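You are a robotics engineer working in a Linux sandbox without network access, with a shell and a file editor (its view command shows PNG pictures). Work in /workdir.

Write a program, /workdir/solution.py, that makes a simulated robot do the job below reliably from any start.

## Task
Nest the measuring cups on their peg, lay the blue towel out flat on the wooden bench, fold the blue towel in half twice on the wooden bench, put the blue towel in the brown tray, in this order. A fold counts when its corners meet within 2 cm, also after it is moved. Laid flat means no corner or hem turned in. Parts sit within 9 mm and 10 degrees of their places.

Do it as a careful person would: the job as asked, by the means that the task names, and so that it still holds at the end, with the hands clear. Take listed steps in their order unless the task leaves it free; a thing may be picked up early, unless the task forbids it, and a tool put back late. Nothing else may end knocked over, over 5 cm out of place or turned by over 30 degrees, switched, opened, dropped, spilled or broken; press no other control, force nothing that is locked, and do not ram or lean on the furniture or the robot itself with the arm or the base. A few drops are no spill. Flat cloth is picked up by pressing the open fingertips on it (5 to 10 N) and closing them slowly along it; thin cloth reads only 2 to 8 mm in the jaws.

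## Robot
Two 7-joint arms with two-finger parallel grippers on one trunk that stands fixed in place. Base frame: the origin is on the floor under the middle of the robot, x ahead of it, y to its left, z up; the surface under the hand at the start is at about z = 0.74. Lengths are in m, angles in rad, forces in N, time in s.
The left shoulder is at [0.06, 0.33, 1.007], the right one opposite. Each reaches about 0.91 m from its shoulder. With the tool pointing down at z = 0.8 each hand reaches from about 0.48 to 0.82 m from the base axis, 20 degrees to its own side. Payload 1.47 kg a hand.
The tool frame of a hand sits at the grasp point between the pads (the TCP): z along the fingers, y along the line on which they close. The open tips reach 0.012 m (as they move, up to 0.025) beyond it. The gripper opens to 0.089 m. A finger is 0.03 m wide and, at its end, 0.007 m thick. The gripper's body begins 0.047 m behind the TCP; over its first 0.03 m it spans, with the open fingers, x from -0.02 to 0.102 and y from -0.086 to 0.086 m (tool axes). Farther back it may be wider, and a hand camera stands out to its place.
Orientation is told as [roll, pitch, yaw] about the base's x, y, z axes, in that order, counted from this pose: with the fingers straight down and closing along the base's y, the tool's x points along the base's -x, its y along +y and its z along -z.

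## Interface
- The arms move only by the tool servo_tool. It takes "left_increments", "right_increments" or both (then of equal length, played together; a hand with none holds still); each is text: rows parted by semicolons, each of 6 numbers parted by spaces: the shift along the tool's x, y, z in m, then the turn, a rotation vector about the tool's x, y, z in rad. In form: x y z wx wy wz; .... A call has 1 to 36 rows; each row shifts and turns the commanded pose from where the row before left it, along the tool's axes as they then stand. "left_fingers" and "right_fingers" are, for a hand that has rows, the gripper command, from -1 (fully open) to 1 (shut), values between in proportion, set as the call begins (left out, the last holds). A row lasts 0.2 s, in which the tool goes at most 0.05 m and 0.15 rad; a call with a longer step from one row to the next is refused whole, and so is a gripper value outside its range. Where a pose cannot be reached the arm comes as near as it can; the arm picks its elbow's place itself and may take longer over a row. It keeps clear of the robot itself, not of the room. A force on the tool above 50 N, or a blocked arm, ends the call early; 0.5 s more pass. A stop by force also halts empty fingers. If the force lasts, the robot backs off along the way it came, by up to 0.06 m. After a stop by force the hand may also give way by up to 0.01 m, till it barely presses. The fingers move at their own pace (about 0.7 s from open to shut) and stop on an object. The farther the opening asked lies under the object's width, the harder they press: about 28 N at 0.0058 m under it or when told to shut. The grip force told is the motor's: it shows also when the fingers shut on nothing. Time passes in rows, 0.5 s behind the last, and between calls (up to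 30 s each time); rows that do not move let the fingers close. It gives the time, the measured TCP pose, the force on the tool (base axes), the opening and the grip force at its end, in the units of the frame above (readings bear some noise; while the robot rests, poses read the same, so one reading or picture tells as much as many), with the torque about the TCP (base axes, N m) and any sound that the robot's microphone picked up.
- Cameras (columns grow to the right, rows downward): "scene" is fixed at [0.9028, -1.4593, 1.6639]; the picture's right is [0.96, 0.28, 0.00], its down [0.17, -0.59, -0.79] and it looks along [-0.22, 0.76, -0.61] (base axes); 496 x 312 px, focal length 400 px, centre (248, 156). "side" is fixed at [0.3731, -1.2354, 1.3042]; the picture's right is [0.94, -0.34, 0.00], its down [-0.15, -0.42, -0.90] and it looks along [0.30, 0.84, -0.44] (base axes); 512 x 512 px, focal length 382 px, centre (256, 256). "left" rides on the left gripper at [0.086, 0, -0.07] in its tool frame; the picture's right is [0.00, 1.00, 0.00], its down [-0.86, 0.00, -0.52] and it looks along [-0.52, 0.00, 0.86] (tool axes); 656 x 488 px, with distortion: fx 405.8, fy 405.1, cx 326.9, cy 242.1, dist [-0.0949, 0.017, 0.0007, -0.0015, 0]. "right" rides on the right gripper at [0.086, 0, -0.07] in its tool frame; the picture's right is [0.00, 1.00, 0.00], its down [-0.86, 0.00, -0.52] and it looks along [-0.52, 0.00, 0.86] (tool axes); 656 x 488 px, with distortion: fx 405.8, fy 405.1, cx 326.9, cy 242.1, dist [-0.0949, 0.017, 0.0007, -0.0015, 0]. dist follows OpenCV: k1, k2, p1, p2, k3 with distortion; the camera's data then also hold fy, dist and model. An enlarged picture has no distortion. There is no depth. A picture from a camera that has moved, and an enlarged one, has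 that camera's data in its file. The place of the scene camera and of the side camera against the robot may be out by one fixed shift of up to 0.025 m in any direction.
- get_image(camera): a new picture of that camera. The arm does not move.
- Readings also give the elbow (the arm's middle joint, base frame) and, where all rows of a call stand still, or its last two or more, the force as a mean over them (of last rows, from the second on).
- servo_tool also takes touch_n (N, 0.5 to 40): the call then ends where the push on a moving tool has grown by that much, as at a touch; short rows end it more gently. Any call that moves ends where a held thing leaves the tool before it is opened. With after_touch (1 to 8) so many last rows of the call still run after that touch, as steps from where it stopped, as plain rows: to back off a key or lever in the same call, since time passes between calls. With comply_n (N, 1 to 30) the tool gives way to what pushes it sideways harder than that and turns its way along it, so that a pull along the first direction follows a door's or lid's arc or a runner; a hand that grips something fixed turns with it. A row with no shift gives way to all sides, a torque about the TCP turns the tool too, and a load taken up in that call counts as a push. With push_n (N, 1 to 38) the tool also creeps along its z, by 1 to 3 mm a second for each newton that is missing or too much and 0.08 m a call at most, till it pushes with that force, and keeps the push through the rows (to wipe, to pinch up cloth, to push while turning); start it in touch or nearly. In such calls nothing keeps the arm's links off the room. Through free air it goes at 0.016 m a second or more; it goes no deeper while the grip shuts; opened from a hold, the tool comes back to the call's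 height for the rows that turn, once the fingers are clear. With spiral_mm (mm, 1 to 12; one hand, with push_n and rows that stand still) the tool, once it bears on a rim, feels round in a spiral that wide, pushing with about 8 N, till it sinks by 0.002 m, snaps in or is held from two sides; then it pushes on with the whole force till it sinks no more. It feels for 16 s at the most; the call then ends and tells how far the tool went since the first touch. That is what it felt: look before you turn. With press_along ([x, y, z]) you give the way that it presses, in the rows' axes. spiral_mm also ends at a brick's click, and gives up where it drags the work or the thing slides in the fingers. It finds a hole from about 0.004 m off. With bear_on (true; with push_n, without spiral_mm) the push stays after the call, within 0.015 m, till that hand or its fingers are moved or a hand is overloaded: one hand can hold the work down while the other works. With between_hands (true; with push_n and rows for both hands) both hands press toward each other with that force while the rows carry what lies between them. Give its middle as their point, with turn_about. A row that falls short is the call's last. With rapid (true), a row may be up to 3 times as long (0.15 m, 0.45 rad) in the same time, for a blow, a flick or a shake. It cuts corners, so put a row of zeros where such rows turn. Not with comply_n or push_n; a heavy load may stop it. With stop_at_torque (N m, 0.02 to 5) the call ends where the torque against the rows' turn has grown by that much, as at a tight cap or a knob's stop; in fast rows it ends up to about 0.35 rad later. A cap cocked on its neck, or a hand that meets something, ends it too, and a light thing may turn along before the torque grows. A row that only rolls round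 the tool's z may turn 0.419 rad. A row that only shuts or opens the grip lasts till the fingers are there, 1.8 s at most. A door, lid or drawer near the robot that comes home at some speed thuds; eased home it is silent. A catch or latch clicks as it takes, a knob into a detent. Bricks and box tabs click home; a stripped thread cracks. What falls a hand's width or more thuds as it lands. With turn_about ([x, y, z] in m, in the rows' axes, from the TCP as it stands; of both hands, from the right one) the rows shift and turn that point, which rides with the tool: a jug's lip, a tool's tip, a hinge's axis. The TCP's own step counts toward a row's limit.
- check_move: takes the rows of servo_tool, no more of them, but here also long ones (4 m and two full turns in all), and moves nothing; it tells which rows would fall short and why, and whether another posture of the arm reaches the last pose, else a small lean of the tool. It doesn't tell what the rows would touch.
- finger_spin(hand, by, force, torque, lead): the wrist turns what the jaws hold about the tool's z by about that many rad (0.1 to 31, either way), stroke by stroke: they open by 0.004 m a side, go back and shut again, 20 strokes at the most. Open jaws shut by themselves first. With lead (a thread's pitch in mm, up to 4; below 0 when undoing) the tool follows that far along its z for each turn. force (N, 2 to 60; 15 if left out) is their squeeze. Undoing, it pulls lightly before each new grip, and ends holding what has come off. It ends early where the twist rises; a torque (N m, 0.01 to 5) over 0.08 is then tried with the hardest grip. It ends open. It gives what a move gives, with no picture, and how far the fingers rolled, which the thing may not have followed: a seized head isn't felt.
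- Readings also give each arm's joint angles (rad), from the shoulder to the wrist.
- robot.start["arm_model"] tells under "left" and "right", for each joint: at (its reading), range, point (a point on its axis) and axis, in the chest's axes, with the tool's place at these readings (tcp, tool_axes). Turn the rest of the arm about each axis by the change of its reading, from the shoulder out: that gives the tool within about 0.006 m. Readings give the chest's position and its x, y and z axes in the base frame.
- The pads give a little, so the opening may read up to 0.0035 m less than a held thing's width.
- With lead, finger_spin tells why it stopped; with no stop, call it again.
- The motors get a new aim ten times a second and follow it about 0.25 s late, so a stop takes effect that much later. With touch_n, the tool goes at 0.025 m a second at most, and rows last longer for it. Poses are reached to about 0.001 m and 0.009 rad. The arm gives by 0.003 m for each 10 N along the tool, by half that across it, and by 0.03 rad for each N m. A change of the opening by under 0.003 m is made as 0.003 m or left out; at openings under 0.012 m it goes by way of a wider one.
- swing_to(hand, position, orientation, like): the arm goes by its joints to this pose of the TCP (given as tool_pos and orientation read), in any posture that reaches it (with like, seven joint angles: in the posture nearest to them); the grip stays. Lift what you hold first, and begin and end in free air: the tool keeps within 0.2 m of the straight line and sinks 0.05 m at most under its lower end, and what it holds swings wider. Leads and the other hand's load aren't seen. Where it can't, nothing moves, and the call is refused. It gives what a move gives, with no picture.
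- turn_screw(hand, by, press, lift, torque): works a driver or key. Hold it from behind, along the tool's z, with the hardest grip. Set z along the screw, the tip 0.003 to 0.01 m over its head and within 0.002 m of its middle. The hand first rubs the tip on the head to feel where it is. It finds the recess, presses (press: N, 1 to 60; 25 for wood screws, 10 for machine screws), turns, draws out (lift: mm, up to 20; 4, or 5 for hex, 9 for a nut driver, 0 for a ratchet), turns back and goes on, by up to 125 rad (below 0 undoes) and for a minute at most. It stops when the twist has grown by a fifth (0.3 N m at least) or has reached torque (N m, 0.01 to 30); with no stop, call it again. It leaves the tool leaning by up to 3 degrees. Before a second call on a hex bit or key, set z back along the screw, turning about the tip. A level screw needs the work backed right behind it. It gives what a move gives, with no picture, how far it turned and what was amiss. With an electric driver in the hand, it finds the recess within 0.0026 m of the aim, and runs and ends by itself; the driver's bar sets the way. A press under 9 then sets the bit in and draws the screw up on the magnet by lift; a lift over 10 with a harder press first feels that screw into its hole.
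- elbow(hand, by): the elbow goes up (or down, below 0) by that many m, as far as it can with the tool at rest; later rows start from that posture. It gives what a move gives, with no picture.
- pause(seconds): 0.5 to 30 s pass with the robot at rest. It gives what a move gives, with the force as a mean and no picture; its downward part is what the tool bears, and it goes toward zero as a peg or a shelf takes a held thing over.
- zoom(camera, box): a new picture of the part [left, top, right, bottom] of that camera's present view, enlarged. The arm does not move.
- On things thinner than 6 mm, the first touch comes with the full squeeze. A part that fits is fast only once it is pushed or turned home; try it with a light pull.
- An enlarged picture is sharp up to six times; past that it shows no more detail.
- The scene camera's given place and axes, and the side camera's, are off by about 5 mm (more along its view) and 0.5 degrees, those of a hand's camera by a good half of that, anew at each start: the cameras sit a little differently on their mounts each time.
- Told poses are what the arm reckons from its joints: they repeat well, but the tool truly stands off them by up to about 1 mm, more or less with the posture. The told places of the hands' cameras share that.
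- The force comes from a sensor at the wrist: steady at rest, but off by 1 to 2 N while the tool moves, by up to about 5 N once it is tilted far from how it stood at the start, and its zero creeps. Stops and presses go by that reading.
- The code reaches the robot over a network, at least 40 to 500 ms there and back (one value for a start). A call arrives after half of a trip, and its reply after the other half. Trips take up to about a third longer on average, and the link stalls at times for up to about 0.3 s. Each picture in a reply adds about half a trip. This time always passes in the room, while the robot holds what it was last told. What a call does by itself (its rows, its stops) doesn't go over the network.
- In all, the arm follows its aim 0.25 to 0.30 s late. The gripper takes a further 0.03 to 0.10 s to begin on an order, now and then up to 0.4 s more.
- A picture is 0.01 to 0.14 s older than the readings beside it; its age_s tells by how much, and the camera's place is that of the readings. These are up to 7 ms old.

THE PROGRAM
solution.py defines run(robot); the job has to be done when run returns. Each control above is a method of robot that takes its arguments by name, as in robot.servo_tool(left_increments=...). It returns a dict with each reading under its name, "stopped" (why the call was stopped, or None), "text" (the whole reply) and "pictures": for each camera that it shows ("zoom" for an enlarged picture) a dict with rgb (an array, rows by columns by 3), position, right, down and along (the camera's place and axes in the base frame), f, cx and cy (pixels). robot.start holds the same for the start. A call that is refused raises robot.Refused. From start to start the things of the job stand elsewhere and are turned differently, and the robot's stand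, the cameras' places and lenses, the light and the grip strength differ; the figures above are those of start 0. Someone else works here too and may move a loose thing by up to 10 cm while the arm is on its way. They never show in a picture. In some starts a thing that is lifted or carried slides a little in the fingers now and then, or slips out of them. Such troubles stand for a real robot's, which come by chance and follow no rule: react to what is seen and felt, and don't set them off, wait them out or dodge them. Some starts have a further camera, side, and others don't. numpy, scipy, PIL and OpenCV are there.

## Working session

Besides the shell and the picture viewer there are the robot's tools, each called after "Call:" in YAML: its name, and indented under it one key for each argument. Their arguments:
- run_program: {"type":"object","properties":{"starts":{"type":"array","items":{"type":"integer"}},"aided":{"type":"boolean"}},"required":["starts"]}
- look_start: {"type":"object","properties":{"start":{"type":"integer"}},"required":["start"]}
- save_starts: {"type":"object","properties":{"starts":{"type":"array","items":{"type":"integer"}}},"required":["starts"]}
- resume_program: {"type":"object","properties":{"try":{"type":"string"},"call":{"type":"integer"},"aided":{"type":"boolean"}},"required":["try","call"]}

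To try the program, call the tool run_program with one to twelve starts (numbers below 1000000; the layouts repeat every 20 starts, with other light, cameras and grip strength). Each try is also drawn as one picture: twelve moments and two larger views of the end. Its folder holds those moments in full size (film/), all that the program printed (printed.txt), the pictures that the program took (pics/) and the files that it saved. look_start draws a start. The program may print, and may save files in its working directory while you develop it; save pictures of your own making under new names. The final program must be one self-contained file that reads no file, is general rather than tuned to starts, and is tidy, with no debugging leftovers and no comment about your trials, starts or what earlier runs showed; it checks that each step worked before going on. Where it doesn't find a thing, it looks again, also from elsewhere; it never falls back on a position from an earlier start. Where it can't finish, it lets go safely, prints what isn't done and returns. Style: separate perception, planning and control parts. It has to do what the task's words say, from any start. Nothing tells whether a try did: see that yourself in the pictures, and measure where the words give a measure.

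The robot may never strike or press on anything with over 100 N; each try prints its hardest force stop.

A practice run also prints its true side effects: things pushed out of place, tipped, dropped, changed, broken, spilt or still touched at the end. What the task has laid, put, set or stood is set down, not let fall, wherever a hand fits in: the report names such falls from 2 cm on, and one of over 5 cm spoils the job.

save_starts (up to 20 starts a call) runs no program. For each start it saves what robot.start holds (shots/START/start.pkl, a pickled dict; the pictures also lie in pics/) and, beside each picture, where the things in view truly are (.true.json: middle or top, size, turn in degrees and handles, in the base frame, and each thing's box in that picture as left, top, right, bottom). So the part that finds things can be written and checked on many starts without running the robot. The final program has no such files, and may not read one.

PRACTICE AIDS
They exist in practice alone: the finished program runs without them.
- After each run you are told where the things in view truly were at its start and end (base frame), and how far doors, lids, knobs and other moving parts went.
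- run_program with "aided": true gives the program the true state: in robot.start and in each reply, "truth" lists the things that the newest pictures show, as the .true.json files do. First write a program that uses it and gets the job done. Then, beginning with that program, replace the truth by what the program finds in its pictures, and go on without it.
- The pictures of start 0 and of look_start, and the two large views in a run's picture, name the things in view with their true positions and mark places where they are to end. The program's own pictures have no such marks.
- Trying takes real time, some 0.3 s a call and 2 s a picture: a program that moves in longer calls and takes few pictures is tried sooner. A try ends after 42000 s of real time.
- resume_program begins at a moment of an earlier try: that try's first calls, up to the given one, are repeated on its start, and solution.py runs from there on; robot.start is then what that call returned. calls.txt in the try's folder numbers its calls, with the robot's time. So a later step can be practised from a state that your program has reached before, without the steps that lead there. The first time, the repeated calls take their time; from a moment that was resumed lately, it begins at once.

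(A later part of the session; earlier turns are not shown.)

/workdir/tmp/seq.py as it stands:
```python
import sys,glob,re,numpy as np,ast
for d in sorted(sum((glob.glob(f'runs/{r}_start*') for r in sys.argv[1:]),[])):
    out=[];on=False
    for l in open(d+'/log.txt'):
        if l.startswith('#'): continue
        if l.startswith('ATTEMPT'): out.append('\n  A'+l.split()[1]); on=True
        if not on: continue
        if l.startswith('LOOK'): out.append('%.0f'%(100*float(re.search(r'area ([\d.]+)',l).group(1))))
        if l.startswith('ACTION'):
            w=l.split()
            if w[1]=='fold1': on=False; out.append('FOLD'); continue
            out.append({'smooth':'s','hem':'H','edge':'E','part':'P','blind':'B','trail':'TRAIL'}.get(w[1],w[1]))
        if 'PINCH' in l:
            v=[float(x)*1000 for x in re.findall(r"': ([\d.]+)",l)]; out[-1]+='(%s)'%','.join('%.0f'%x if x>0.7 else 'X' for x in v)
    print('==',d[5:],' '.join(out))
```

Call:
run_program:
  starts: [88,89,90,91,92,93,94,95,96,97,98,99]
  aided: true

```text
start 88: the program ran to its end; ended at 74 s after 50 calls; force stops 0; side effects: none; picture: runs/046_start88/film.png
truly, at the start (base frame, m): teal measuring cup middle [0.386, 0.244, 0.784], turned -91.0 degrees; yellow measuring cup middle [0.339, 0.402, 0.772], turned 115.0 degrees; pink measuring cup middle [0.518, 0.217, 0.772], turned 180.0 degrees; orange measuring cup middle [0.74, 0.286, 0.76], turned 86.0 degrees; white measuring cup middle [0.579, 0.368, 0.772], turned 114.0 degrees; blue towel middle [0.522, -0.045, 0.761], its own corners [[0.639, -0.107, 0.741], [0.522, 0.0, 0.741], [0.564, 0.016, 0.757], [0.427, -0.172, 0.742]], 30% lying open; wooden bench top [0.665, -0.06, 0.74], turned -90.0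 degrees; linen tray top [0.459, -0.446, 0.746], turned -95.0 degrees; cup board middle [0.483, 0.301, 0.746], turned -91.0 degrees; brown tray middle [0.459, -0.446, 0.757], turned -95.0 degrees
truly, at the end (base frame, m): teal measuring cup middle [0.386, 0.244, 0.784], turned -91.0 degrees; yellow measuring cup middle [0.339, 0.402, 0.772], turned 115.0 degrees; pink measuring cup middle [0.518, 0.217, 0.772], turned 180.0 degrees; orange measuring cup middle [0.74, 0.286, 0.76], turned 86.0 degrees; white measuring cup middle [0.579, 0.368, 0.772], turned 114.0 degrees; blue towel middle [0.522, -0.045, 0.761], its own corners [[0.639, -0.107, 0.741], [0.522, 0.0, 0.741], [0.564, 0.016, 0.757], [0.427, -0.172, 0.742]], 30% lying open; wooden bench top [0.665, -0.06, 0.74], turned -90.0 degrees; linen tray top [0.459, -0.446, 0.746], turned -95.0 degrees; brown tray middle [0.459, -0.446, 0.757], turned -95.0 degrees; cup board middle [0.483, 0.301, 0.746], turned -91.0 degrees
Not done: nest the measuring cups, lay the towel flat, fold the towel in half, fold it in half again, put the towel in the tray.

start 89: the program ran to its end; ended at 686 s after 361 calls; force stops 0; side effects: none; picture: runs/046_start89/film.png
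truly, at the start (base frame, m): teal measuring cup middle [0.313, 0.208, 0.784], turned -72.0 degrees; yellow measuring cup middle [0.353, 0.383, 0.772], turned -106.0 degrees; pink measuring cup middle [0.5, 0.227, 0.772], turned 177.0 degrees; orange measuring cup middle [0.645, 0.184, 0.772], turned 65.0 degrees; white measuring cup middle [0.531, 0.425, 0.759], turned -168.0 degrees; blue towel middle [0.495, -0.078, 0.762], its own corners [[0.562, -0.194, 0.741], [0.517, -0.029, 0.741], [0.559, -0.059, 0.788], [0.37, -0.167, 0.741]], 29% lying open; wooden bench top [0.615, -0.11, 0.74], turned -90.0 degrees; linen tray top [0.407, -0.401, 0.746], turned -79.0 degrees; cup board middle [0.452, 0.268, 0.746], turned -93.0 degrees; brown tray middle [0.407, -0.401, 0.757], turned -79.0 degrees
truly, at the end (base frame, m): teal measuring cup middle [0.313, 0.208, 0.784], turned -72.0 degrees; yellow measuring cup middle [0.309, 0.205, 0.777], turned -73.0 degrees; pink measuring cup middle [0.307, 0.203, 0.782], turned -73.0 degrees; orange measuring cup middle [0.303, 0.203, 0.787], turned -75.0 degrees; white measuring cup middle [0.299, 0.203, 0.792], turned -73.0 degrees; blue towel middle [0.411, -0.404, 0.749], its own corners [[0.294, -0.337, 0.75], [0.298, -0.337, 0.748], [0.295, -0.337, 0.752], [0.296, -0.334, 0.75]], 26% lying open; wooden bench top [0.615, -0.11, 0.74], turned -90.0 degrees; linen tray top [0.407, -0.402, 0.746], turned -79.0 degrees; brown tray middle [0.407, -0.402, 0.757], turned -79.0 degrees; cup board middle [0.452, 0.268, 0.746], turned -93.0 degrees
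The job is done.

start 90: the program ran to its end; ended at 574 s after 271 calls; force stops 0; side effects: none; picture: runs/046_start90/film.png
truly, at the start (base frame, m): teal measuring cup middle [0.348, 0.191, 0.784], turned 13.0 degrees; yellow measuring cup middle [0.253, 0.378, 0.772], turned -159.0 degrees; pink measuring cup middle [0.49, 0.241, 0.772], turned -178.0 degrees; orange measuring cup middle [0.651, 0.224, 0.762], turned 150.0 degrees; white measuring cup middle [0.445, 0.413, 0.772], turned 175.0 degrees; blue towel middle [0.452, -0.117, 0.761], its own corners [[0.57, -0.157, 0.741], [0.447, -0.048, 0.748], [0.479, -0.055, 0.776], [0.416, -0.251, 0.742]], 26% lying open; wooden bench top [0.615, -0.11, 0.74], turned -90.0 degrees; linen tray top [0.425, -0.451, 0.746], turned -79.0 degrees; cup board middle [0.439, 0.279, 0.746], turned -88.0 degrees; brown tray middle [0.425, -0.451, 0.757], turned -79.0 degrees
truly, at the end (base frame, m): teal measuring cup middle [0.348, 0.19, 0.784], turned 13.0 degrees; yellow measuring cup middle [0.35, 0.186, 0.777], turned 14.0 degrees; pink measuring cup middle [0.351, 0.183, 0.782], turned 13.0 degrees; orange measuring cup middle [0.352, 0.18, 0.787], turned 13.0 degrees; white measuring cup middle [0.352, 0.178, 0.792], turned 13.0 degrees; blue towel middle [0.427, -0.447, 0.75], its own corners [[0.515, -0.348, 0.757], [0.51, -0.346, 0.757], [0.515, -0.344, 0.75], [0.514, -0.346, 0.748]], 26% lying open; wooden bench top [0.615, -0.11, 0.74], turned -90.0 degrees; linen tray top [0.425, -0.451, 0.746], turned -79.0 degrees; brown tray middle [0.425, -0.451, 0.757], turned -79.0 degrees; cup board middle [0.439, 0.279, 0.746], turned -88.0 degrees
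The job is done.

start 91: the program ran to its end; ended at 619 s after 284 calls; force stops 0; side effects: none; picture: runs/046_start91/film.png
truly, at the start (base frame, m): teal measuring cup middle [0.38, 0.239, 0.784], turned -95.0 degrees; yellow measuring cup middle [0.358, 0.411, 0.772], turned 110.0 degrees; pink measuring cup middle [0.547, 0.182, 0.772], turned -36.0 degrees; orange measuring cup middle [0.685, 0.122, 0.756], turned 25.0 degrees; white measuring cup middle [0.564, 0.385, 0.772], turned 65.0 degrees; blue towel middle [0.438, -0.073, 0.76], its own corners [[0.534, -0.13, 0.765], [0.435, -0.024, 0.744], [0.473, -0.025, 0.756], [0.365, -0.195, 0.741]], 27% lying open; wooden bench top [0.665, -0.06, 0.74], turned -90.0 degrees; linen tray top [0.474, -0.368, 0.746], turned -69.0 degrees
truly, at the end (base frame, m): teal measuring cup middle [0.38, 0.239, 0.784], turned -95.0 degrees; yellow measuring cup middle [0.377, 0.24, 0.777], turned -95.0 degrees; pink measuring cup middle [0.373, 0.24, 0.782], turned -95.0 degrees; orange measuring cup middle [0.369, 0.24, 0.787], turned -95.0 degrees; white measuring cup middle [0.367, 0.24, 0.792], turned -96.0 degrees; blue towel middle [0.481, -0.372, 0.75], its own corners [[0.553, -0.256, 0.748], [0.557, -0.263, 0.747], [0.551, -0.259, 0.753], [0.552, -0.258, 0.751]], 26% lying open; wooden bench top [0.665, -0.06, 0.74], turned -90.0 degrees; linen tray top [0.476, -0.374, 0.746], turned -69.0 degrees; brown tray middle [0.476, -0.374, 0.757], turned -69.0 degrees; cup board middle [0.482, 0.288, 0.746], turned -95.0 degrees
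The job is done.

start 92: the program ran to its end; ended at 508 s after 281 calls; force stops 0; side effects: none; picture: runs/046_start92/film.png
truly, at the start (base frame, m): teal measuring cup middle [0.353, 0.239, 0.784], turned -90.0 degrees; yellow measuring cup middle [0.31, 0.407, 0.772], turned -144.0 degrees; pink measuring cup middle [0.5, 0.259, 0.772], turned 180.0 degrees; orange measuring cup middle [0.694, 0.174, 0.76], turned 103.0 degrees; white measuring cup middle [0.497, 0.416, 0.772], turned -168.0 degrees; blue towel middle [0.445, -0.128, 0.759], its own corners [[0.539, -0.214, 0.741], [0.456, -0.071, 0.741], [0.518, -0.058, 0.756], [0.326, -0.212, 0.741]], 30% lying open; wooden bench top [0.615, -0.11, 0.74], turned -90.0 degrees; linen tray top [0.419, -0.491, 0.746], turned -83.0 degrees; cup board middle [0.45, 0.297, 0.746], turned -90.0 degrees
truly, at the end (base frame, m): teal measuring cup middle [0.353, 0.239, 0.784], turned -90.0 degrees; yellow measuring cup middle [0.348, 0.238, 0.777], turned -90.0 degrees; pink measuring cup middle [0.345, 0.239, 0.782], turned -90.0 degrees; orange measuring cup middle [0.342, 0.239, 0.787], turned -90.0 degrees; white measuring cup middle [0.339, 0.239, 0.792], turned -90.0 degrees; blue towel middle [0.425, -0.49, 0.75], its own corners [[0.519, -0.393, 0.751], [0.51, -0.389, 0.751], [0.513, -0.388, 0.749], [0.517, -0.396, 0.747]], 26% lying open; wooden bench top [0.615, -0.11, 0.74], turned -90.0 degrees; linen tray top [0.419, -0.491, 0.746], turned -83.0 degrees; brown tray middle [0.419, -0.491, 0.757], turned -83.0 degrees; cup board middle [0.45, 0.297, 0.746], turned -90.0 degrees
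The job is done.

start 93: the program ran to its end; ended at 524 s after 267 calls; force stops 0; side effects: none; picture: runs/046_start93/film.png
truly, at the start (base frame, m): teal measuring cup middle [0.373, 0.189, 0.784], turned -83.0 degrees; yellow measuring cup middle [0.335, 0.376, 0.772], turned -141.0 degrees; pink measuring cup middle [0.505, 0.226, 0.772], turned -173.0 degrees; orange measuring cup middle [0.685, 0.184, 0.76], turned 51.0 degrees; white measuring cup middle [0.617, 0.324, 0.772], turned 81.0 degrees; blue towel middle [0.371, -0.082, 0.761], its own corners [[0.462, -0.164, 0.741], [0.386, -0.009, 0.741], [0.412, -0.04, 0.768], [0.274, -0.188, 0.741]], 25% lying open; wooden bench top [0.615, -0.11, 0.74], turned -90.0 degrees; linen tray top [0.397, -0.45, 0.746], turned -85.0 degrees; cup board middle [0.451, 0.259, 0.746], turned -83.0 degrees; brown tray middle [0.397, -0.45, 0.757], turned -85.0 degrees
truly, at the end (base frame, m): teal measuring cup middle [0.373, 0.189, 0.784], turned -83.0 degrees; yellow measuring cup middle [0.368, 0.189, 0.777], turned -83.0 degrees; pink measuring cup middle [0.365, 0.188, 0.782], turned -83.0 degrees; orange measuring cup middle [0.362, 0.189, 0.787], turned -84.0 degrees; white measuring cup middle [0.359, 0.188, 0.792], turned -85.0 degrees; blue towel middle [0.409, -0.453, 0.75], its own corners [[0.513, -0.373, 0.753], [0.51, -0.368, 0.754], [0.515, -0.368, 0.751], [0.512, -0.37, 0.749]], 27% lying open; wooden bench top [0.615, -0.11, 0.74], turned -90.0 degrees; linen tray top [0.397, -0.45, 0.746], turned -85.0 degrees; brown tray middle [0.397, -0.45, 0.757], turned -85.0 degrees; cup board middle [0.451, 0.259, 0.746], turned -83.0 degrees
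The job is done.

start 94: the program ran to its end; ended at 468 s after 265 calls; force stops 0; side effects: none; picture: runs/046_start94/film.png
truly, at the start (base frame, m): teal measuring cup middle [0.343, 0.305, 0.784], turned -72.0 degrees; yellow measuring cup middle [0.362, 0.467, 0.772], turned -85.0 degrees; pink measuring cup middle [0.521, 0.374, 0.772], turned -175.0 degrees; orange measuring cup middle [0.712, 0.319, 0.757], turned 94.0 degrees; white measuring cup middle [0.614, 0.516, 0.772], turned 83.0 degrees; blue towel middle [0.398, -0.031, 0.759], its own corners [[0.521, -0.051, 0.741], [0.394, 0.033, 0.758], [0.424, 0.053, 0.765], [0.324, -0.177, 0.741]], 32% lying open; wooden bench top [0.615, 0.04, 0.74], turned -90.0 degrees; linen tray top [0.425, -0.349, 0.746], turned -65.0 degrees; cup board middle [0.468, 0.408, 0.746], turned -85.0 degrees
truly, at the end (base frame, m): teal measuring cup middle [0.342, 0.305, 0.784], turned -71.0 degrees; yellow measuring cup middle [0.338, 0.302, 0.777], turned -72.0 degrees; pink measuring cup middle [0.335, 0.3, 0.782], turned -72.0 degrees; orange measuring cup middle [0.333, 0.3, 0.787], turned -72.0 degrees; white measuring cup middle [0.329, 0.299, 0.792], turned -72.0 degrees; blue towel middle [0.428, -0.341, 0.75], its own corners [[0.493, -0.225, 0.752], [0.489, -0.222, 0.751], [0.494, -0.222, 0.75], [0.49, -0.226, 0.748]], 26% lying open; wooden bench top [0.615, 0.04, 0.74], turned -90.0 degrees; linen tray top [0.425, -0.349, 0.746], turned -65.0 degrees; brown tray middle [0.425, -0.349, 0.757], turned -65.0 degrees; cup board middle [0.468, 0.408, 0.746], turned -85.0 degrees
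The job is done.

start 95: the program ran to its end; ended at 584 s after 306 calls; force stops 0; side effects: none; picture: runs/046_start95/film.png
truly, at the start (base frame, m): teal measuring cup middle [0.371, 0.283, 0.784], turned -77.0 degrees; yellow measuring cup middle [0.34, 0.459, 0.772], turned -125.0 degrees; pink measuring cup middle [0.528, 0.322, 0.772], turned -134.0 degrees; orange measuring cup middle [0.703, 0.327, 0.757], turned 111.0 degrees; white measuring cup middle [0.527, 0.509, 0.772], turned 163.0 degrees; blue towel middle [0.467, 0.046, 0.76], its own corners [[0.565, -0.033, 0.742], [0.468, 0.096, 0.741], [0.508, 0.103, 0.761], [0.375, -0.062, 0.742]], 28% lying open; wooden bench top [0.615, -0.01, 0.74], turned -90.0 degrees; linen tray top [0.401, -0.383, 0.746], turned -79.0 degrees; cup board middle [0.451, 0.362, 0.746], turned -77.0 degrees
truly, at the end (base frame, m): teal measuring cup middle [0.371, 0.283, 0.784], turned -77.0 degrees; yellow measuring cup middle [0.366, 0.282, 0.777], turned -77.0 degrees; pink measuring cup middle [0.363, 0.281, 0.782], turned -77.0 degrees; orange measuring cup middle [0.361, 0.28, 0.787], turned -76.0 degrees; white measuring cup middle [0.357, 0.28, 0.792], turned -77.0 degrees; blue towel middle [0.406, -0.386, 0.749], its own corners [[0.285, -0.324, 0.748], [0.285, -0.329, 0.747], [0.289, -0.327, 0.752], [0.285, -0.323, 0.75]], 26% lying open; wooden bench top [0.615, -0.01, 0.74], turned -90.0 degrees; linen tray top [0.401, -0.383, 0.746], turned -79.0 degrees; brown tray middle [0.401, -0.383, 0.757], turned -79.0 degrees; cup board middle [0.451, 0.362, 0.746], turned -77.0 degrees
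The job is done.

start 96: the program ran to its end; ended at 1533 s after 687 calls; force stops 0; side effects: none; picture: runs/046_start96/film.png
truly, at the start (base frame, m): teal measuring cup middle [0.387, 0.201, 0.784], turned -85.0 degrees; yellow measuring cup middle [0.345, 0.385, 0.769], turned 96.0 degrees; pink measuring cup middle [0.532, 0.234, 0.772], turned -175.0 degrees; orange measuring cup middle [0.681, 0.248, 0.76], turned -126.0 degrees; white measuring cup middle [0.527, 0.399, 0.772], turned 124.0 degrees; blue towel middle [0.455, -0.13, 0.76], its own corners [[0.576, -0.191, 0.741], [0.46, -0.075, 0.747], [0.5, -0.073, 0.761], [0.346, -0.253, 0.741]], 31% lying open; wooden bench top [0.615, -0.11, 0.74], turned -90.0 degrees; linen tray top [0.414, -0.437, 0.746], turned -101.0 degrees; cup board middle [0.478, 0.268, 0.746], turned -85.0 degrees
truly, at the end (base frame, m): teal measuring cup middle [0.387, 0.201, 0.784], turned -85.0 degrees; yellow measuring cup middle [0.382, 0.2, 0.777], turned -85.0 degrees; pink measuring cup middle [0.379, 0.2, 0.782], turned -84.0 degrees; orange measuring cup middle [0.376, 0.199, 0.787], turned -85.0 degrees; white measuring cup middle [0.373, 0.2, 0.792], turned -85.0 degrees; blue towel middle [0.474, -0.051, 0.742], its own corners [[0.246, 0.119, 0.741], [0.702, 0.111, 0.741], [0.705, -0.217, 0.741], [0.257, -0.206, 0.755]], 99% lying open; wooden bench top [0.615, -0.11, 0.74], turned -90.0 degrees; linen tray top [0.414, -0.437, 0.746], turned -101.0 degrees; brown tray middle [0.414, -0.437, 0.757], turned -101.0 degrees; cup board middle [0.478, 0.268, 0.746], turned -85.0 degrees
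Broke off: RuntimeError('time cap')
Not done: fold it in half again, put the towel in the tray.

start 97: the program ran to its end; ended at 693 s after 373 calls; force stops 0; side effects: none; picture: runs/046_start97/film.png
truly, at the start (base frame, m): teal measuring cup middle [0.36, 0.23, 0.784], turned -88.0 degrees; yellow measuring cup middle [0.314, 0.419, 0.772], turned 177.0 degrees; pink measuring cup middle [0.506, 0.255, 0.772], turned -178.0 degrees; orange measuring cup middle [0.678, 0.183, 0.759], turned 119.0 degrees; white measuring cup middle [0.534, 0.395, 0.772], turned 119.0 degrees; blue towel middle [0.43, -0.077, 0.76], its own corners [[0.519, -0.158, 0.741], [0.462, -0.01, 0.754], [0.48, -0.032, 0.764], [0.326, -0.169, 0.741]], 28% lying open; wooden bench top [0.615, -0.11, 0.74], turned -90.0 degrees; linen tray top [0.429, -0.434, 0.746], turned -106.0 degrees; cup board middle [0.454, 0.292, 0.746], turned -88.0 degrees
truly, at the end (base frame, m): teal measuring cup middle [0.356, 0.232, 0.784], turned -87.0 degrees; yellow measuring cup middle [0.352, 0.235, 0.777], turned -85.0 degrees; pink measuring cup middle [0.349, 0.234, 0.782], turned -86.0 degrees; orange measuring cup middle [0.345, 0.232, 0.787], turned -86.0 degrees; white measuring cup middle [0.342, 0.232, 0.792], turned -87.0 degrees; blue towel middle [0.418, -0.432, 0.75], its own corners [[0.33, -0.327, 0.749], [0.332, -0.33, 0.747], [0.33, -0.339, 0.754], [0.333, -0.326, 0.75]], 26% lying open; wooden bench top [0.615, -0.11, 0.74], turned -90.0 degrees; linen tray top [0.429, -0.434, 0.746], turned -106.0 degrees; brown tray middle [0.429, -0.434, 0.757], turned -106.0 degrees; cup board middle [0.454, 0.292, 0.746], turned -88.0 degrees
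The job is done.

start 98: the program ran to its end; ended at 538 s after 274 calls; force stops 0; side effects: none; picture: runs/046_start98/film.png
truly, at the start (base frame, m): teal measuring cup middle [0.338, 0.207, 0.784], turned -90.0 degrees; yellow measuring cup middle [0.345, 0.406, 0.765], turned -131.0 degrees; pink measuring cup middle [0.485, 0.227, 0.772], turned -180.0 degrees; orange measuring cup middle [0.701, 0.2, 0.76], turned 76.0 degrees; white measuring cup middle [0.582, 0.383, 0.772], turned 138.0 degrees; blue towel middle [0.382, -0.082, 0.761], its own corners [[0.464, -0.185, 0.751], [0.416, -0.026, 0.741], [0.464, -0.032, 0.767], [0.289, -0.173, 0.741]], 29% lying open; wooden bench top [0.615, -0.11, 0.74], turned -90.0 degrees; linen tray top [0.434, -0.418, 0.746], turned -78.0 degrees; cup board middle [0.435, 0.265, 0.746], turned -90.0 degrees; brown tray middle [0.434, -0.418, 0.757], turned -78.0 degrees
truly, at the end (base frame, m): teal measuring cup middle [0.339, 0.207, 0.784], turned -90.0 degrees; yellow measuring cup middle [0.335, 0.209, 0.777], turned -90.0 degrees; pink measuring cup middle [0.331, 0.208, 0.782], turned -89.0 degrees; orange measuring cup middle [0.328, 0.206, 0.787], turned -90.0 degrees; white measuring cup middle [0.325, 0.207, 0.792], turned -90.0 degrees; blue towel middle [0.431, -0.414, 0.75], its own corners [[0.515, -0.308, 0.75], [0.517, -0.307, 0.748], [0.506, -0.301, 0.749], [0.514, -0.314, 0.747]], 26% lying open; wooden bench top [0.615, -0.11, 0.74], turned -90.0 degrees; linen tray top [0.434, -0.418, 0.746], turned -78.0 degrees; brown tray middle [0.434, -0.418, 0.757], turned -78.0 degrees; cup board middle [0.435, 0.265, 0.746], turned -90.0 degrees
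The job is done.

start 99: the program ran to its end; ended at 687 s after 313 calls; force stops 0; side effects: none; picture: runs/046_start99/film.png
truly, at the start (base frame, m): teal measuring cup middle [0.388, 0.235, 0.784], turned -119.0 degrees; yellow measuring cup middle [0.39, 0.444, 0.762], turned 175.0 degrees; pink measuring cup middle [0.543, 0.263, 0.772], turned -176.0 degrees; orange measuring cup middle [0.665, 0.172, 0.772], turned -21.0 degrees; white measuring cup middle [0.566, 0.443, 0.772], turned 170.0 degrees; blue towel middle [0.486, -0.115, 0.762], its own corners [[0.607, -0.145, 0.747], [0.479, -0.038, 0.747], [0.506, -0.052, 0.77], [0.472, -0.264, 0.741]], 26% lying open; wooden bench top [0.665, -0.06, 0.74], turned -90.0 degrees; linen tray top [0.468, -0.441, 0.746], turned -108.0 degrees; cup board middle [0.49, 0.298, 0.746], turned -86.0 degrees
truly, at the end (base frame, m): teal measuring cup middle [0.388, 0.235, 0.784], turned -119.0 degrees; yellow measuring cup middle [0.384, 0.238, 0.777], turned -119.0 degrees; pink measuring cup middle [0.381, 0.24, 0.782], turned -118.0 degrees; orange measuring cup middle [0.379, 0.241, 0.787], turned -119.0 degrees; white measuring cup middle [0.376, 0.242, 0.792], turned -118.0 degrees; blue towel middle [0.464, -0.434, 0.749], its own corners [[0.386, -0.326, 0.748], [0.387, -0.325, 0.747], [0.384, -0.324, 0.752], [0.386, -0.324, 0.75]], 26% lying open; wooden bench top [0.665, -0.06, 0.74], turned -90.0 degrees; linen tray top [0.468, -0.441, 0.746], turned -108.0 degrees; brown tray middle [0.468, -0.441, 0.757], turned -108.0 degrees; cup board middle [0.49, 0.298, 0.746], turned -86.0 degrees
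The job is done.
```

```bash
cd /workdir; cut -c1-260 runs/046_start88/log.txt | head -120
```

```text
#1 get_image left
#2 get_image right
#3 t=4.3 w=2 servo[12]  l [0.525 0.223 1.165] [-0.   -0.    1.52] F[-0.2 -0.1 -0.1] op0.0887/0 q[ 1.3  0.1 -1.2  1.4  0.1  1.7 -1.5] | r [ 0.525 -0.223  1.165] [ 0.    0.   -1.52] F[0.  0.3 0.1] op0.0887/0 q[ 0.8  0.1 -0.6  1.4  0.   1.7 -1.4]  
#4 get_image left
#5 get_image right
#6 t=8.9 w=2 servo[12]  l [0.478 0.321 1.173] [0.   0.37 3.12] F[ 0.   0.3 -0.4] op0.0887/0 q[ 0.9 -0.6 -0.6  2.  -0.5  1.3  0.4] | r [ 0.478 -0.321  1.173] [ 0.    0.36 -3.12] F[0.  0.1 0. ] op0.0887/0 q[ 0.6 -0.5 -0.4  2.  -0.3  1.3  0.2]  
#7 get_image left
#8 get_image right
#9 t=13.4 w=2 servo[12]  l [0.53  0.417 1.165] [-0.    0.   -1.57] F[-0.2 -0.2 -0.3] op0.0887/0 q[ 0.6  0.1 -0.9  1.4  0.1  1.7  1.3] | r [ 0.529 -0.417  1.166] [-0.    0.    1.56] F[0.1 0.1 0.1] op0.0887/0 q[ 0.3  0.1 -0.5  1.4  0.   1.7  1.4]  
#10 get_image left
#11 get_image right
#12 t=21.1 w=4 servo[12]  r [ 0.36 -0.4   1.08] [ 0.    0.   -3.14] F[-0.1  0.2  0. ] op0.0887/0 q[ 0.5 -0.7 -0.5  2.2 -0.3  1.5  0.1]  
#13 t=24.4 w=2 servo[12] left_fin=-1.0 l [0.339 0.401 0.953] [ 0.    0.   -2.67] F[-0.1  0.2 -0.5] op0.0887/0 q[ 0.7 -0.9 -0.7  2.6 -0.6  1.3  0.8]  
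#14 get_image left
  refit yellow share 0.67 at [311.337 389.976 793.03 ] tilt 0.9 yaw 25.6 | err [-0.9  0.7  1.5] yaw 0.6 truetilt 0
  hold (array([0.066, 0.   , 0.018]), array([ 1., -0.,  0.]), array([ 0.,  0., -1.]), array([-0.277, -0.199, -0.   ,  2.774,  0.002,  0.551,  0.168]))
#15 t=27.4 w=2 servo[6] left_fin=0.06 l [0.37  0.419 0.862] [ 0.    0.01 -2.69] F[-0.2  0.5 -1.1] op0.0425/0 q[ 0.8 -0.7 -1.1  2.7 -0.7  1.   0.7]  
#16 t=28.6 w=1 servo[1]  l [0.37  0.418 0.863] [ 0.    0.02 -2.7 ] F[-0.1  0.1 -0.1] op0.0425/0 q[ 0.8 -0.7 -1.   2.7 -0.7  1.   0.7]  
#17 get_image left
  pregrasp yellow share 0.51 at [311.696 390.631 792.414] tilt 0.6 yaw 25.3 | err [-0.7  1.   0.4] yaw 0.3 truetilt 0
#18 t=30.3 w=1 servo[1]  l [0.37  0.417 0.866] [ 0.    0.02 -2.7 ] F[-0.1  0.1 -0.3] op0.0425/0 q[ 0.8 -0.7 -1.   2.7 -0.7  1.   0.7]  
#19 t=32.4 w=1 servo[6] left_fin=-1.0 l [0.338 0.404 0.956] [ 0.    0.   -2.69] F[-0.2  0.1 -0.4] op0.0887/0 q[ 0.7 -0.9 -0.7  2.6 -0.6  1.3  0.7]  
#20 get_image left
  refit yellow share 0.70 at [311.641 389.79  793.219] tilt 1.1 yaw 25.6 | err [-0.6  0.5  1.7] yaw 0.6 truetilt 0
  hold (array([0.066, 0.   , 0.018]), array([ 1., -0.,  0.]), array([ 0.,  0., -1.]), array([-0.277, -0.201,  0.   ,  2.775,  0.007,  0.549,  0.164]))
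#21 t=35.5 w=2 servo[6] left_fin=0.06 l [0.369 0.418 0.862] [ 0.    0.02 -2.7 ] F[-0.5 -0.1  0.2] op0.0416/0 q[ 0.8 -0.7 -1.1  2.7 -0.7  1.   0.7]  
#22 t=36.6 w=1 servo[1]  l [0.37  0.418 0.862] [ 0.    0.02 -2.7 ] F[-0.2  0.1 -0.2] op0.0416/0 q[ 0.8 -0.7 -1.1  2.7 -0.7  1.   0.7]  
#23 get_image left
  pregrasp yellow share 0.47 at [311.835 390.843 792.51 ] tilt 0.5 yaw 25.4 | err [-0.6  1.2  0.5] yaw 0.4 truetilt 0
#24 t=38.3 w=1 servo[1]  l [0.37  0.418 0.866] [ 0.    0.02 -2.7 ] F[-0.2  0.2 -0.4] op0.0416/0 q[ 0.8 -0.7 -1.   2.7 -0.7  1.   0.7]  
#25 t=40.6 w=1 servo[6] left_fin=-1.0 l [0.338 0.404 0.956] [ 0.   0.  -2.7] F[ 0.1  0.2 -0.9] op0.0887/0 q[ 0.7 -0.9 -0.7  2.6 -0.6  1.3  0.7]  
#26 get_image left
  refit yellow share 0.67 at [311.437 389.899 792.957] tilt 0.9 yaw 25.6 | err [-0.8  0.6  1.4] yaw 0.6 truetilt 0
  hold (array([0.066, 0.   , 0.018]), array([ 1., -0.,  0.]), array([ 0.,  0., -1.]), array([-0.277, -0.198,  0.   ,  2.773,  0.006,  0.551,  0.164]))
#27 t=43.5 w=2 servo[6] left_fin=0.06 l [0.37  0.419 0.862] [ 0.01  0.01 -2.7 ] F[ 0.1  0.  -0.1] op0.0416/0 q[ 0.8 -0.7 -1.1  2.7 -0.7  0.9  0.7]  
#28 t=44.6 w=1 servo[1]  l [0.37  0.417 0.862] [ 0.01  0.02 -2.7 ] F[-0.2  0.1 -0.4] op0.0416/0 q[ 0.8 -0.7 -1.   2.7 -0.7  0.9  0.7]  
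#29 get_image left
  pregrasp yellow share 0.54 at [311.829 390.435 792.463] tilt 0.5 yaw 25.4 | err [-0.6  0.9  0.5] yaw 0.4 truetilt 0
#30 t=46.4 w=1 servo[1]  l [0.37  0.417 0.866] [ 0.01  0.02 -2.7 ] F[ 0.   0.1 -0.4] op0.0416/0 q[ 0.8 -0.7 -1.   2.7 -0.7  1.   0.7]  
#31 t=48.6 w=1 servo[6] left_fin=-1.0 l [0.338 0.404 0.956] [ 0.   0.  -2.7] F[0.1 0.4 0.1] op0.0887/0 q[ 0.7 -0.9 -0.7  2.6 -0.6  1.3  0.7]  
#32 get_image left
  refit yellow share 0.68 at [311.463 389.67  793.264] tilt 1.0 yaw 25.6 | err [-0.8  0.4  1.8] yaw 0.6 truetilt 0
  hold (array([0.066, 0.   , 0.018]), array([ 1., -0.,  0.]), array([ 0.,  0., -1.]), array([-0.276, -0.201,  0.   ,  2.775,  0.004,  0.55 ,  0.167]))
#33 t=51.5 w=1 servo[6] left_fin=0.06 l [0.37  0.418 0.862] [ 0.    0.01 -2.7 ] F[ 0.   0.1 -0.4] op0.0416/0 q[ 0.8 -0.7 -1.   2.7 -0.7  0.9  0.7]  
#34 t=52.6 w=1 servo[1]  l [0.37  0.418 0.862] [ 0.    0.02 -2.7 ] F[ 0.   0.  -0.3] op0.0416/0 q[ 0.8 -0.7 -1.   2.7 -0.7  0.9  0.7]  
#35 get_image left
  pregrasp yellow share 0.53 at [311.903 390.746 792.495] tilt 0.6 yaw 25.4 | err [-0.5  1.1  0.5] yaw 0.4 truetilt 0
#36 t=54.4 w=1 servo[1]  l [0.37  0.418 0.866] [ 0.    0.02 -2.7 ] F[ 0.   0.  -0.2] op0.0416/0 q[ 0.7 -0.7 -1.   2.7 -0.7  1.   0.7]  
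#37 t=56.5 w=2 servo[6] left_fin=-1.0 l [0.338 0.403 0.956] [ 0.    0.   -2.69] F[-0.1 -0.3 -0.3] op0.0887/0 q[ 0.7 -0.9 -0.7  2.6 -0.6  1.3  0.7]  
#38 get_image left
  refit yellow share 0.70 at [311.742 389.843 793.226] tilt 0.9 yaw 25.6 | err [-0.5  0.6  1.7] yaw 0.6 truetilt 0
  hold (array([0.066, 0.   , 0.018]), array([ 1., -0.,  0.]), array([ 0.,  0., -1.]), array([-0.276, -0.198,  0.   ,  2.772,  0.004,  0.552,  0.168]))
#39 t=59.5 w=2 servo[6] left_fin=0.06 l [0.37  0.419 0.862] [ 0.    0.01 -2.7 ] F[ 0.1  0.2 -0.6] op0.0425/0 q[ 0.8 -0.7 -1.1  2.7 -0.7  1.   0.7]  
#40 t=60.6 w=1 servo[1]  l [0.37  0.418 0.863] [ 0.    0.02 -2.7 ] F[ 0.   0.2 -0.3] op0.0425/0 q[ 0.8 -0.7 -1.1  2.7 -0.7  1.   0.7]  
#41 get_image left
  pregrasp yellow share 0.54 at [311.771 390.802 792.538] tilt 0.5 yaw 25.4 | err [-0.7  1.2  0.5] yaw 0.4 truetilt 0
#42 t=62.4 w=1 servo[1]  l [0.37  0.418 0.866] [ 0.    0.02 -2.7 ] F[ 0.  -0.1 -0.2] op0.0425/0 q[ 0.8 -0.7 -1.   2.7 -0.7  1.   0.7]  
#43 t=64.5 w=1 servo[6] left_fin=-1.0 l [0.338 0.404 0.956] [ 0.   0.  -2.7] F[ 0.1 -0.1  0. ] op0.0887/0 q[ 0.7 -0.9 -0.7  2.6 -0.6  1.3  0.7]  
#44 get_image left
  refit yellow share 0.67 at [311.539 389.994 793.128] tilt 0.8 yaw 25.6 | err [-0.8  0.7  1.5] yaw 0.6 truetilt 0
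  hold (array([0.066, 0.   , 0.018]), array([ 1., -0.,  0.]), array([ 0.,  0., -1.]), array([-0.277, -0.197,  0.   ,  2.771,  0.002,  0.554,  0.168]))
#45 t=67.5 w=2 servo[6] left_fin=0.06 l [0.37  0.418 0.861] [ 0.   0.  -2.7] F[ 0.1  0.1 -0.1] op0.0425/0 q[ 0.8 -0.7 -1.1  2.7 -0.7  1.   0.7]  
#46 t=68.6 w=1 servo[1]  l [0.37  0.418 0.862] [ 0.    0.02 -2.7 ] F[ 0.2  0.2 -0.5] op0.0425/0 q[ 0.7 -0.7 -1.   2.7 -0.7  0.9  0.7]  
#47 get_image left
  pregrasp yellow share 0.50 at [311.926 390.633 792.629] tilt 0.5 yaw 25.4 | err [-0.5  1.1  0.7] yaw 0.4 truetilt 0
#48 t=70.3 w=1 servo[1]  l [0.37  0.418 0.866] [ 0.    0.02 -2.7 ] F[ 0.3  0.  -0.4] op0.0425/0 q[ 0.8 -0.7 -1.   2.7 -0.7  1.   0.7]  
#49 t=71.5 w=1 servo[1]  l [0.37  0.417 0.9  ] [ 0.    0.02 -2.7 ] F[ 0.   0.1 -0.4] op0.0425/0 q[ 0.7 -0.7 -0.9  2.6 -0.7  1.1  0.7]  
#50 t=73.6 w=1 servo[6]  l [0.36  0.4   1.081] [-0.   -0.   -3.14] F[-0.4  0.1 -0.2] op0.0425/0 q[ 0.9 -0.8 -0.7  2.2 -0.5  1.7  0.3] | r [ 0.36 -0.4   1.08] [ 0.   -0.    3.14] F[-0.2  0.2 -0.3] op0.0887/0 q[ 0.5 -0.7 -0.5  2.2 -0.3  1.6  0.1]  
END ('nest the measuring cups', 'lay the towel flat', 'fold the towel in half', 'fold it in half again', 'put the towel in the tray') t=74
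```

```bash
cd /workdir; python3 tmp/seq.py 046; for s in 89 90 91 92 93 94 95 96 97 98 99; do echo "== $s"; grep -E '^(ATTEMPT|ERR|RESULT|  TOP|  SWING|  SCOOP|  CLOSED|  CLASP|CUPS|  LIFT|  NO WAY|  not reached)' runs/046_start$s/log.txt | sed -e 's/pairs.*max4/max4/' -e 's/, /,/g' | cut -c1-150; done
```

```text
== 046_start88 
== 046_start89 
  A0 29 B(3,2) 60 E(5,3) 64 H(3,3) 79 s 102 s 102 H(2,2) 75 s 102 s 102 FOLD
== 046_start90 
  A0 27 B(6,2) 48 E(2,3) 68 H(3,2) 77 s 102 s 102 FOLD
== 046_start91 
  A0 27 B(3,5) 41 E(3,2) 48 H(2,3) 72 s 102 s 102 FOLD
== 046_start92 
  A0 30 B(5,10) 41 E(4,3) 39 H(2,2) 76 s 101 s 102 FOLD
== 046_start93 
  A0 26 B(4,4) 48 E(2,3) 64 H(3,3) 79 s 102 s 102 FOLD
== 046_start94 
  A0 32 B(3,4) 44 E(3,3) 46 H(4,3) 70 s 101 s 102 FOLD
== 046_start95 
  A0 28 B(5,6) 50 E(3,2) 50 H(3,3) 75 s 101 s 102 H(3,2) 75 s 102 s 102 FOLD
== 046_start96 
  A0 31 B(6,5) 42 E(4,3) 43 H(2,3) 73 s 101 s 102 FOLD 
  A1 27 E(8,2) TRAIL 24 none(3) TRAIL 28 B(2,3) 71 E(3,2) 71 H(3,X) 72 E(3,2) 66 H(3,3) 78 s 101 H(2,3) 67 s 102 s 102 E(2,3) 74 H(X,1) 75 E(3,4) 69 E(2,3) 64 H(3,3) 71 s 101 s 101 H(2,2) 39 E(3,3) 54 H(3,3) 77 s 101 s 101 E(3,2) 70 H(3,3) 70 s
== 046_start97 
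  A0 28 B(4,3) 44 E(3,3) 61 H(2,4) 74 s 99 s 99 H(2,2) 76 s 103 s 103 FOLD
== 046_start98 
  A0 30 B(4,3) 53 E(4,2) 51 H(3,3) 72 s 102 s 102 FOLD
== 046_start99 
  A0 26 B(3,2) 51 E(4,3) 47 H(3,2) 78 s 102 s 102 H(3,3) 76 s 102 s 102 FOLD
== 89
CUPS True
ATTEMPT 0 lane -0.060 width 0.409 [ 0.481 -0.06 ] 0.0
  SWING [9. 9. 9. 9.] front -21.0 back 22.0
ERR fold1 max4 339 flat4 339 top 0.749 [[-2,-170,0],[-2,-166,2],[3,167,2],[1,169,0]]
RESULT 1 -> 2 t=581 blue short [10,8] tray 0.00
  TOP left 0.00 right 1.35 cue 1 type 1 skew 1.0 call 306
  CLOSED 0.004
  CLASP 0.005
  SWING [-8. -9. -8. -8.] front -52.0 back -20.0
ERR fold2 max4 11 flat4 9 top 0.755 [[1,-2,2],[5,4,0],[-1,-2,6],[-3,-1,5]]
RESULT 2 -> 3 t=648 blue short [8] tray 0.00
  SCOOP 0.0047
ERR tray max4 5 flat4 4 top 0.76 [[-2,-1,9],[2,-1,7],[-1,-1,11],[0,2,9]]
RESULT 3 -> 4 t=683 blue short [6] tray 0.92
== 90
CUPS True
ATTEMPT 0 lane -0.106 width 0.414 [ 0.481 -0.106] 0.0
  SWING [3. 3. 3. 3.] front -25.0 back 9.0
ERR fold1 max4 338 flat4 338 top 0.747 [[2,-168,5],[0,-168,4],[-1,170,0],[-1,166,2]]
RESULT 1 -> 2 t=457 white short [3,5] tray 0.00
  TOP left 0.07 right 0.00 cue -1 type -1 skew -2.0 call 215
  CLOSED 0.0039
  CLASP 0.0043
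  SWING [-35. -35. -35. -35.] front -84.0 back -40.0
ERR fold2 max4 14 flat4 12 top 0.76 [[-1,0,8],[-4,-3,8],[-2,2,2],[7,1,0]]
RESULT 2 -> 3 t=531 white short [6] tray 0.00
  SCOOP 0.0043
ERR tray max4 10 flat4 5 top 0.766 [[1,-2,16],[-4,0,16],[1,2,9],[0,0,7]]
RESULT 3 -> 4 t=570 white short [4] tray 1.00
== 91
CUPS True
ATTEMPT 0 lane -0.048 width 0.413 [ 0.532 -0.048] 0.0
  SWING [-3. -3. -3. -3.] front -39.0 back 36.0
ERR fold1 max4 338 flat4 338 top 0.747 [[-2,169,0],[-2,168,2],[3,-168,3],[1,-169,1]]
RESULT 1 -> 2 t=462 blue short [7,9] tray 0.00
  TOP left 0.06 right 0.00 cue -1 type -1 skew 0.0 call 217
  CLOSED 0.004
  CLASP 0.0059
  CLASP 0.0047
  SWING [-6. -6. -6. -6.] front -34.0 back 27.0
ERR fold2 max4 15 flat4 14 top 0.766 [[-2,2,0],[10,-2,0],[-4,0,6],[-4,-1,4]]
RESULT 2 -> 3 t=559 blue short [9] tray 0.00
  SCOOP 0.0043
ERR tray max4 10 flat4 9 top 0.774 [[0,3,7],[4,-5,6],[-2,0,12],[-1,1,10]]
RESULT 3 -> 4 t=598 blue short [10] tray 1.00
== 92
CUPS True
ATTEMPT 0 lane -0.095 width 0.534 [ 0.481 -0.055] 0.0
  SWING [12. 13. 12. 12.] front -9.0 back 12.0
ERR fold1 max4 342 flat4 342 top 0.755 [[1,-171,1],[-1,-165,0],[0,171,0],[0,164,2]]
RESULT 1 -> 2 t=399 white short [5,9] tray 0.00
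  TOP left 3.99 right 0.00 cue -1 type -1 skew -6.5 call 225
  CLOSED 0.0044
  CLASP 0.004
  SWING [-24. -24. -24. -24.] front -70.0 back -37.0
ERR fold2 max4 19 flat4 19 top 0.76 [[-1,5,2],[-7,-6,1],[-2,0,0],[10,2,0]]
RESULT 2 -> 3 t=468 white short [8] tray 0.00
  SCOOP 0.0048
ERR tray max4 11 flat4 10 top 0.767 [[4,-2,10],[-5,2,10],[-2,3,8],[2,-5,6]]
RESULT 3 -> 4 t=505 white short [9] tray 1.00
== 93
CUPS True
ATTEMPT 0 lane -0.102 width 0.452 [ 0.481 -0.082] 0.0
  SWING [10. 10. 10. 10.] front -14.0 back 10.0
ERR fold1 max4 340 flat4 340 top 0.747 [[0,-170,2],[1,-166,0],[0,170,0],[-1,165,2]]
RESULT 1 -> 2 t=408 white short [5,5] tray 0.00
  TOP left 1.89 right 0.00 cue -1 type -1 skew -4.5 call 213
  CLOSED 0.0044
  CLASP 0.0048
  SWING [-40. -40. -40. -40.] front -87.0 back -44.0
ERR fold2 max4 11 flat4 10 top 0.76 [[-4,-4,6],[-3,-1,6],[1,5,3],[4,-1,1]]
RESULT 2 -> 3 t=480 white short [6] tray 0.00
  SCOOP 0.0052
ERR tray max4 6 flat4 6 top 0.762 [[0,-3,12],[-3,2,13],[2,2,10],[-1,0,8]]
RESULT 3 -> 4 t=521 white short [9] tray 0.97
== 94
CUPS True
ATTEMPT 0 lane 0.031 width 0.430 [0.481 0.041] 0.0
  SWING [7. 7. 7. 7.] front -22.0 back 13.0
ERR fold1 max4 339 flat4 339 top 0.749 [[1,-169,1],[1,-165,0],[-1,170,0],[0,165,2]]
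RESULT 1 -> 2 t=369 white short [4,7] tray 0.00
  TOP left 2.24 right 0.00 cue -1 type -1 skew -4.5 call 209
  CLOSED 0.0036
  CLASP 0.0043
  SWING [-19. -19. -19. -19.] front -56.0 back -33.0
ERR fold2 max4 11 flat4 10 top 0.757 [[1,2,4],[-5,-2,2],[0,4,1],[5,-5,0]]
RESULT 2 -> 3 t=432 white short [9] tray 0.00
  SCOOP 0.0036
ERR tray max4 6 flat4 6 top 0.762 [[2,-1,11],[-3,2,10],[3,2,9],[-2,-2,7]]
RESULT 3 -> 4 t=465 white short [9] tray 1.00
== 95
CUPS True
ATTEMPT 0 lane -0.020 width 0.454 [0.478 0.   ] 0.0
  SWING [7. 7. 7. 6.] front -13.0 back 13.0
ERR fold1 max4 338 flat4 338 top 0.748 [[-2,-170,0],[0,-165,2],[3,168,2],[-1,168,0]]
RESULT 1 -> 2 t=480 blue short [11,9] tray 0.00
  TOP left 0.00 right 2.68 cue 1 type 1 skew 2.5 call 252
  CLOSED 0.0043
  CLASP 0.0047
  SWING [-23. -22. -22. -23.] front -69.0 back -37.0
ERR fold2 max4 13 flat4 13 top 0.758 [[-3,-1,0],[9,-3,0],[-2,3,4],[-4,1,1]]
RESULT 2 -> 3 t=544 blue short [9] tray 0.00
  SCOOP 0.0047
ERR tray max4 7 flat4 6 top 0.764 [[-1,2,7],[-1,-3,6],[3,-1,11],[-1,3,9]]
RESULT 3 -> 4 t=581 blue short [8] tray 0.99
== 96
CUPS True
ATTEMPT 0 lane -0.082 width 0.435 [ 0.481 -0.072] 0.0
  SWING [8. 8. 8. 8.] front -18.0 back 11.0
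ERR fold1 max4 337 flat4 337 top 0.747 [[0,-168,1],[0,-166,0],[1,168,0],[-1,166,1]]
RESULT 1 -> 2 t=419 white short [4,7] tray 0.00
  TOP left 0.37 right 0.00 cue -1 type -1 skew -2.0 call 211
  CLOSED 0.0037
  CLASP 0.0044
  SWING [-3. -3. -3. -3.] front -43.0 back -14.0
ERR fold2 max4 26 flat4 26 top 0.764 [[7,4,4],[8,2,3],[-18,-3,2],[3,-3,0]]
RESULT 2 -> 0 t=493 white short [28] tray 0.00
ATTEMPT 1 lane -0.082 width 0.435 [ 0.481 -0.072] 0.0
== 97
CUPS True
ATTEMPT 0 lane -0.058 width 0.450 [ 0.481 -0.038] 0.0
  SWING [11. 11. 11. 11.] front -14.0 back 18.0
ERR fold1 max4 339 flat4 339 top 0.749 [[0,-171,0],[1,-165,2],[2,168,1],[-2,167,0]]
RESULT 1 -> 2 t=582 blue short [11,12] tray 0.00
  TOP left 0.00 right 3.77 cue 1 type 1 skew 3.5 call 318
  CLOSED 0.0036
  CLASP 0.0043
  SWING [-28. -28. -28. -28.] front -68.0 back -39.0
ERR fold2 max4 16 flat4 15 top 0.756 [[-1,-5,2],[8,-1,0],[-5,7,6],[-4,-2,3]]
RESULT 2 -> 3 t=653 blue short [16] tray 0.00
  SCOOP 0.006
ERR tray max4 14 flat4 13 top 0.765 [[-1,4,8],[1,1,6],[-1,-9,13],[2,5,9]]
RESULT 3 -> 4 t=689 blue short [17] tray 0.98
== 98
CUPS True
ATTEMPT 0 lane -0.066 width 0.414 [ 0.481 -0.066] 0.0
  SWING [7. 8. 8. 8.] front -13.0 back 12.0
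ERR fold1 max4 339 flat4 339 top 0.749 [[1,-169,1],[2,-165,0],[-1,170,0],[-1,164,2]]
RESULT 1 -> 2 t=411 white short [4,6] tray 0.00
  TOP left 1.29 right 0.00 cue -1 type -1 skew -5.0 call 213
  CLOSED 0.004
  CLASP 0.0096
  CLASP 0.004
  SWING [-18. -18. -18. -18.] front -46.0 back -34.0
ERR fold2 max4 18 flat4 18 top 0.763 [[-3,2,3],[1,5,2],[-9,-3,2],[9,-4,0]]
RESULT 2 -> 3 t=496 white short [8] tray 0.00
  SCOOP 0.0044
ERR tray max4 15 flat4 15 top 0.768 [[2,-1,9],[4,1,7],[-7,7,8],[1,-7,6]]
RESULT 3 -> 4 t=534 white short [9] tray 0.99
== 99
CUPS True
ATTEMPT 0 lane -0.066 width 0.445 [ 0.532 -0.051] 0.0
  SWING [9. 9. 9. 9.] front -26.0 back 59.0
ERR fold1 max4 338 flat4 338 top 0.747 [[1,-169,0],[0,-167,1],[0,169,2],[0,167,0]]
RESULT 1 -> 2 t=560 blue short [6,11] tray 0.00
  TOP left 0.00 right 1.33 cue 1 type 1 skew 2.0 call 259
  CLOSED 0.0041
  CLASP 0.0048
  SWING [-11. -11. -11. -11.] front -53.0 back 21.0
ERR fold2 max4 13 flat4 12 top 0.756 [[2,0,1],[3,7,0],[-3,-4,5],[-2,-2,3]]
RESULT 2 -> 3 t=637 blue short [7] tray 0.00
  SCOOP 0.0048
ERR tray max4 6 flat4 3 top 0.761 [[0,-1,7],[1,0,6],[-2,1,11],[0,1,9]]
RESULT 3 -> 4 t=682 blue short [6] tray 1.00
```

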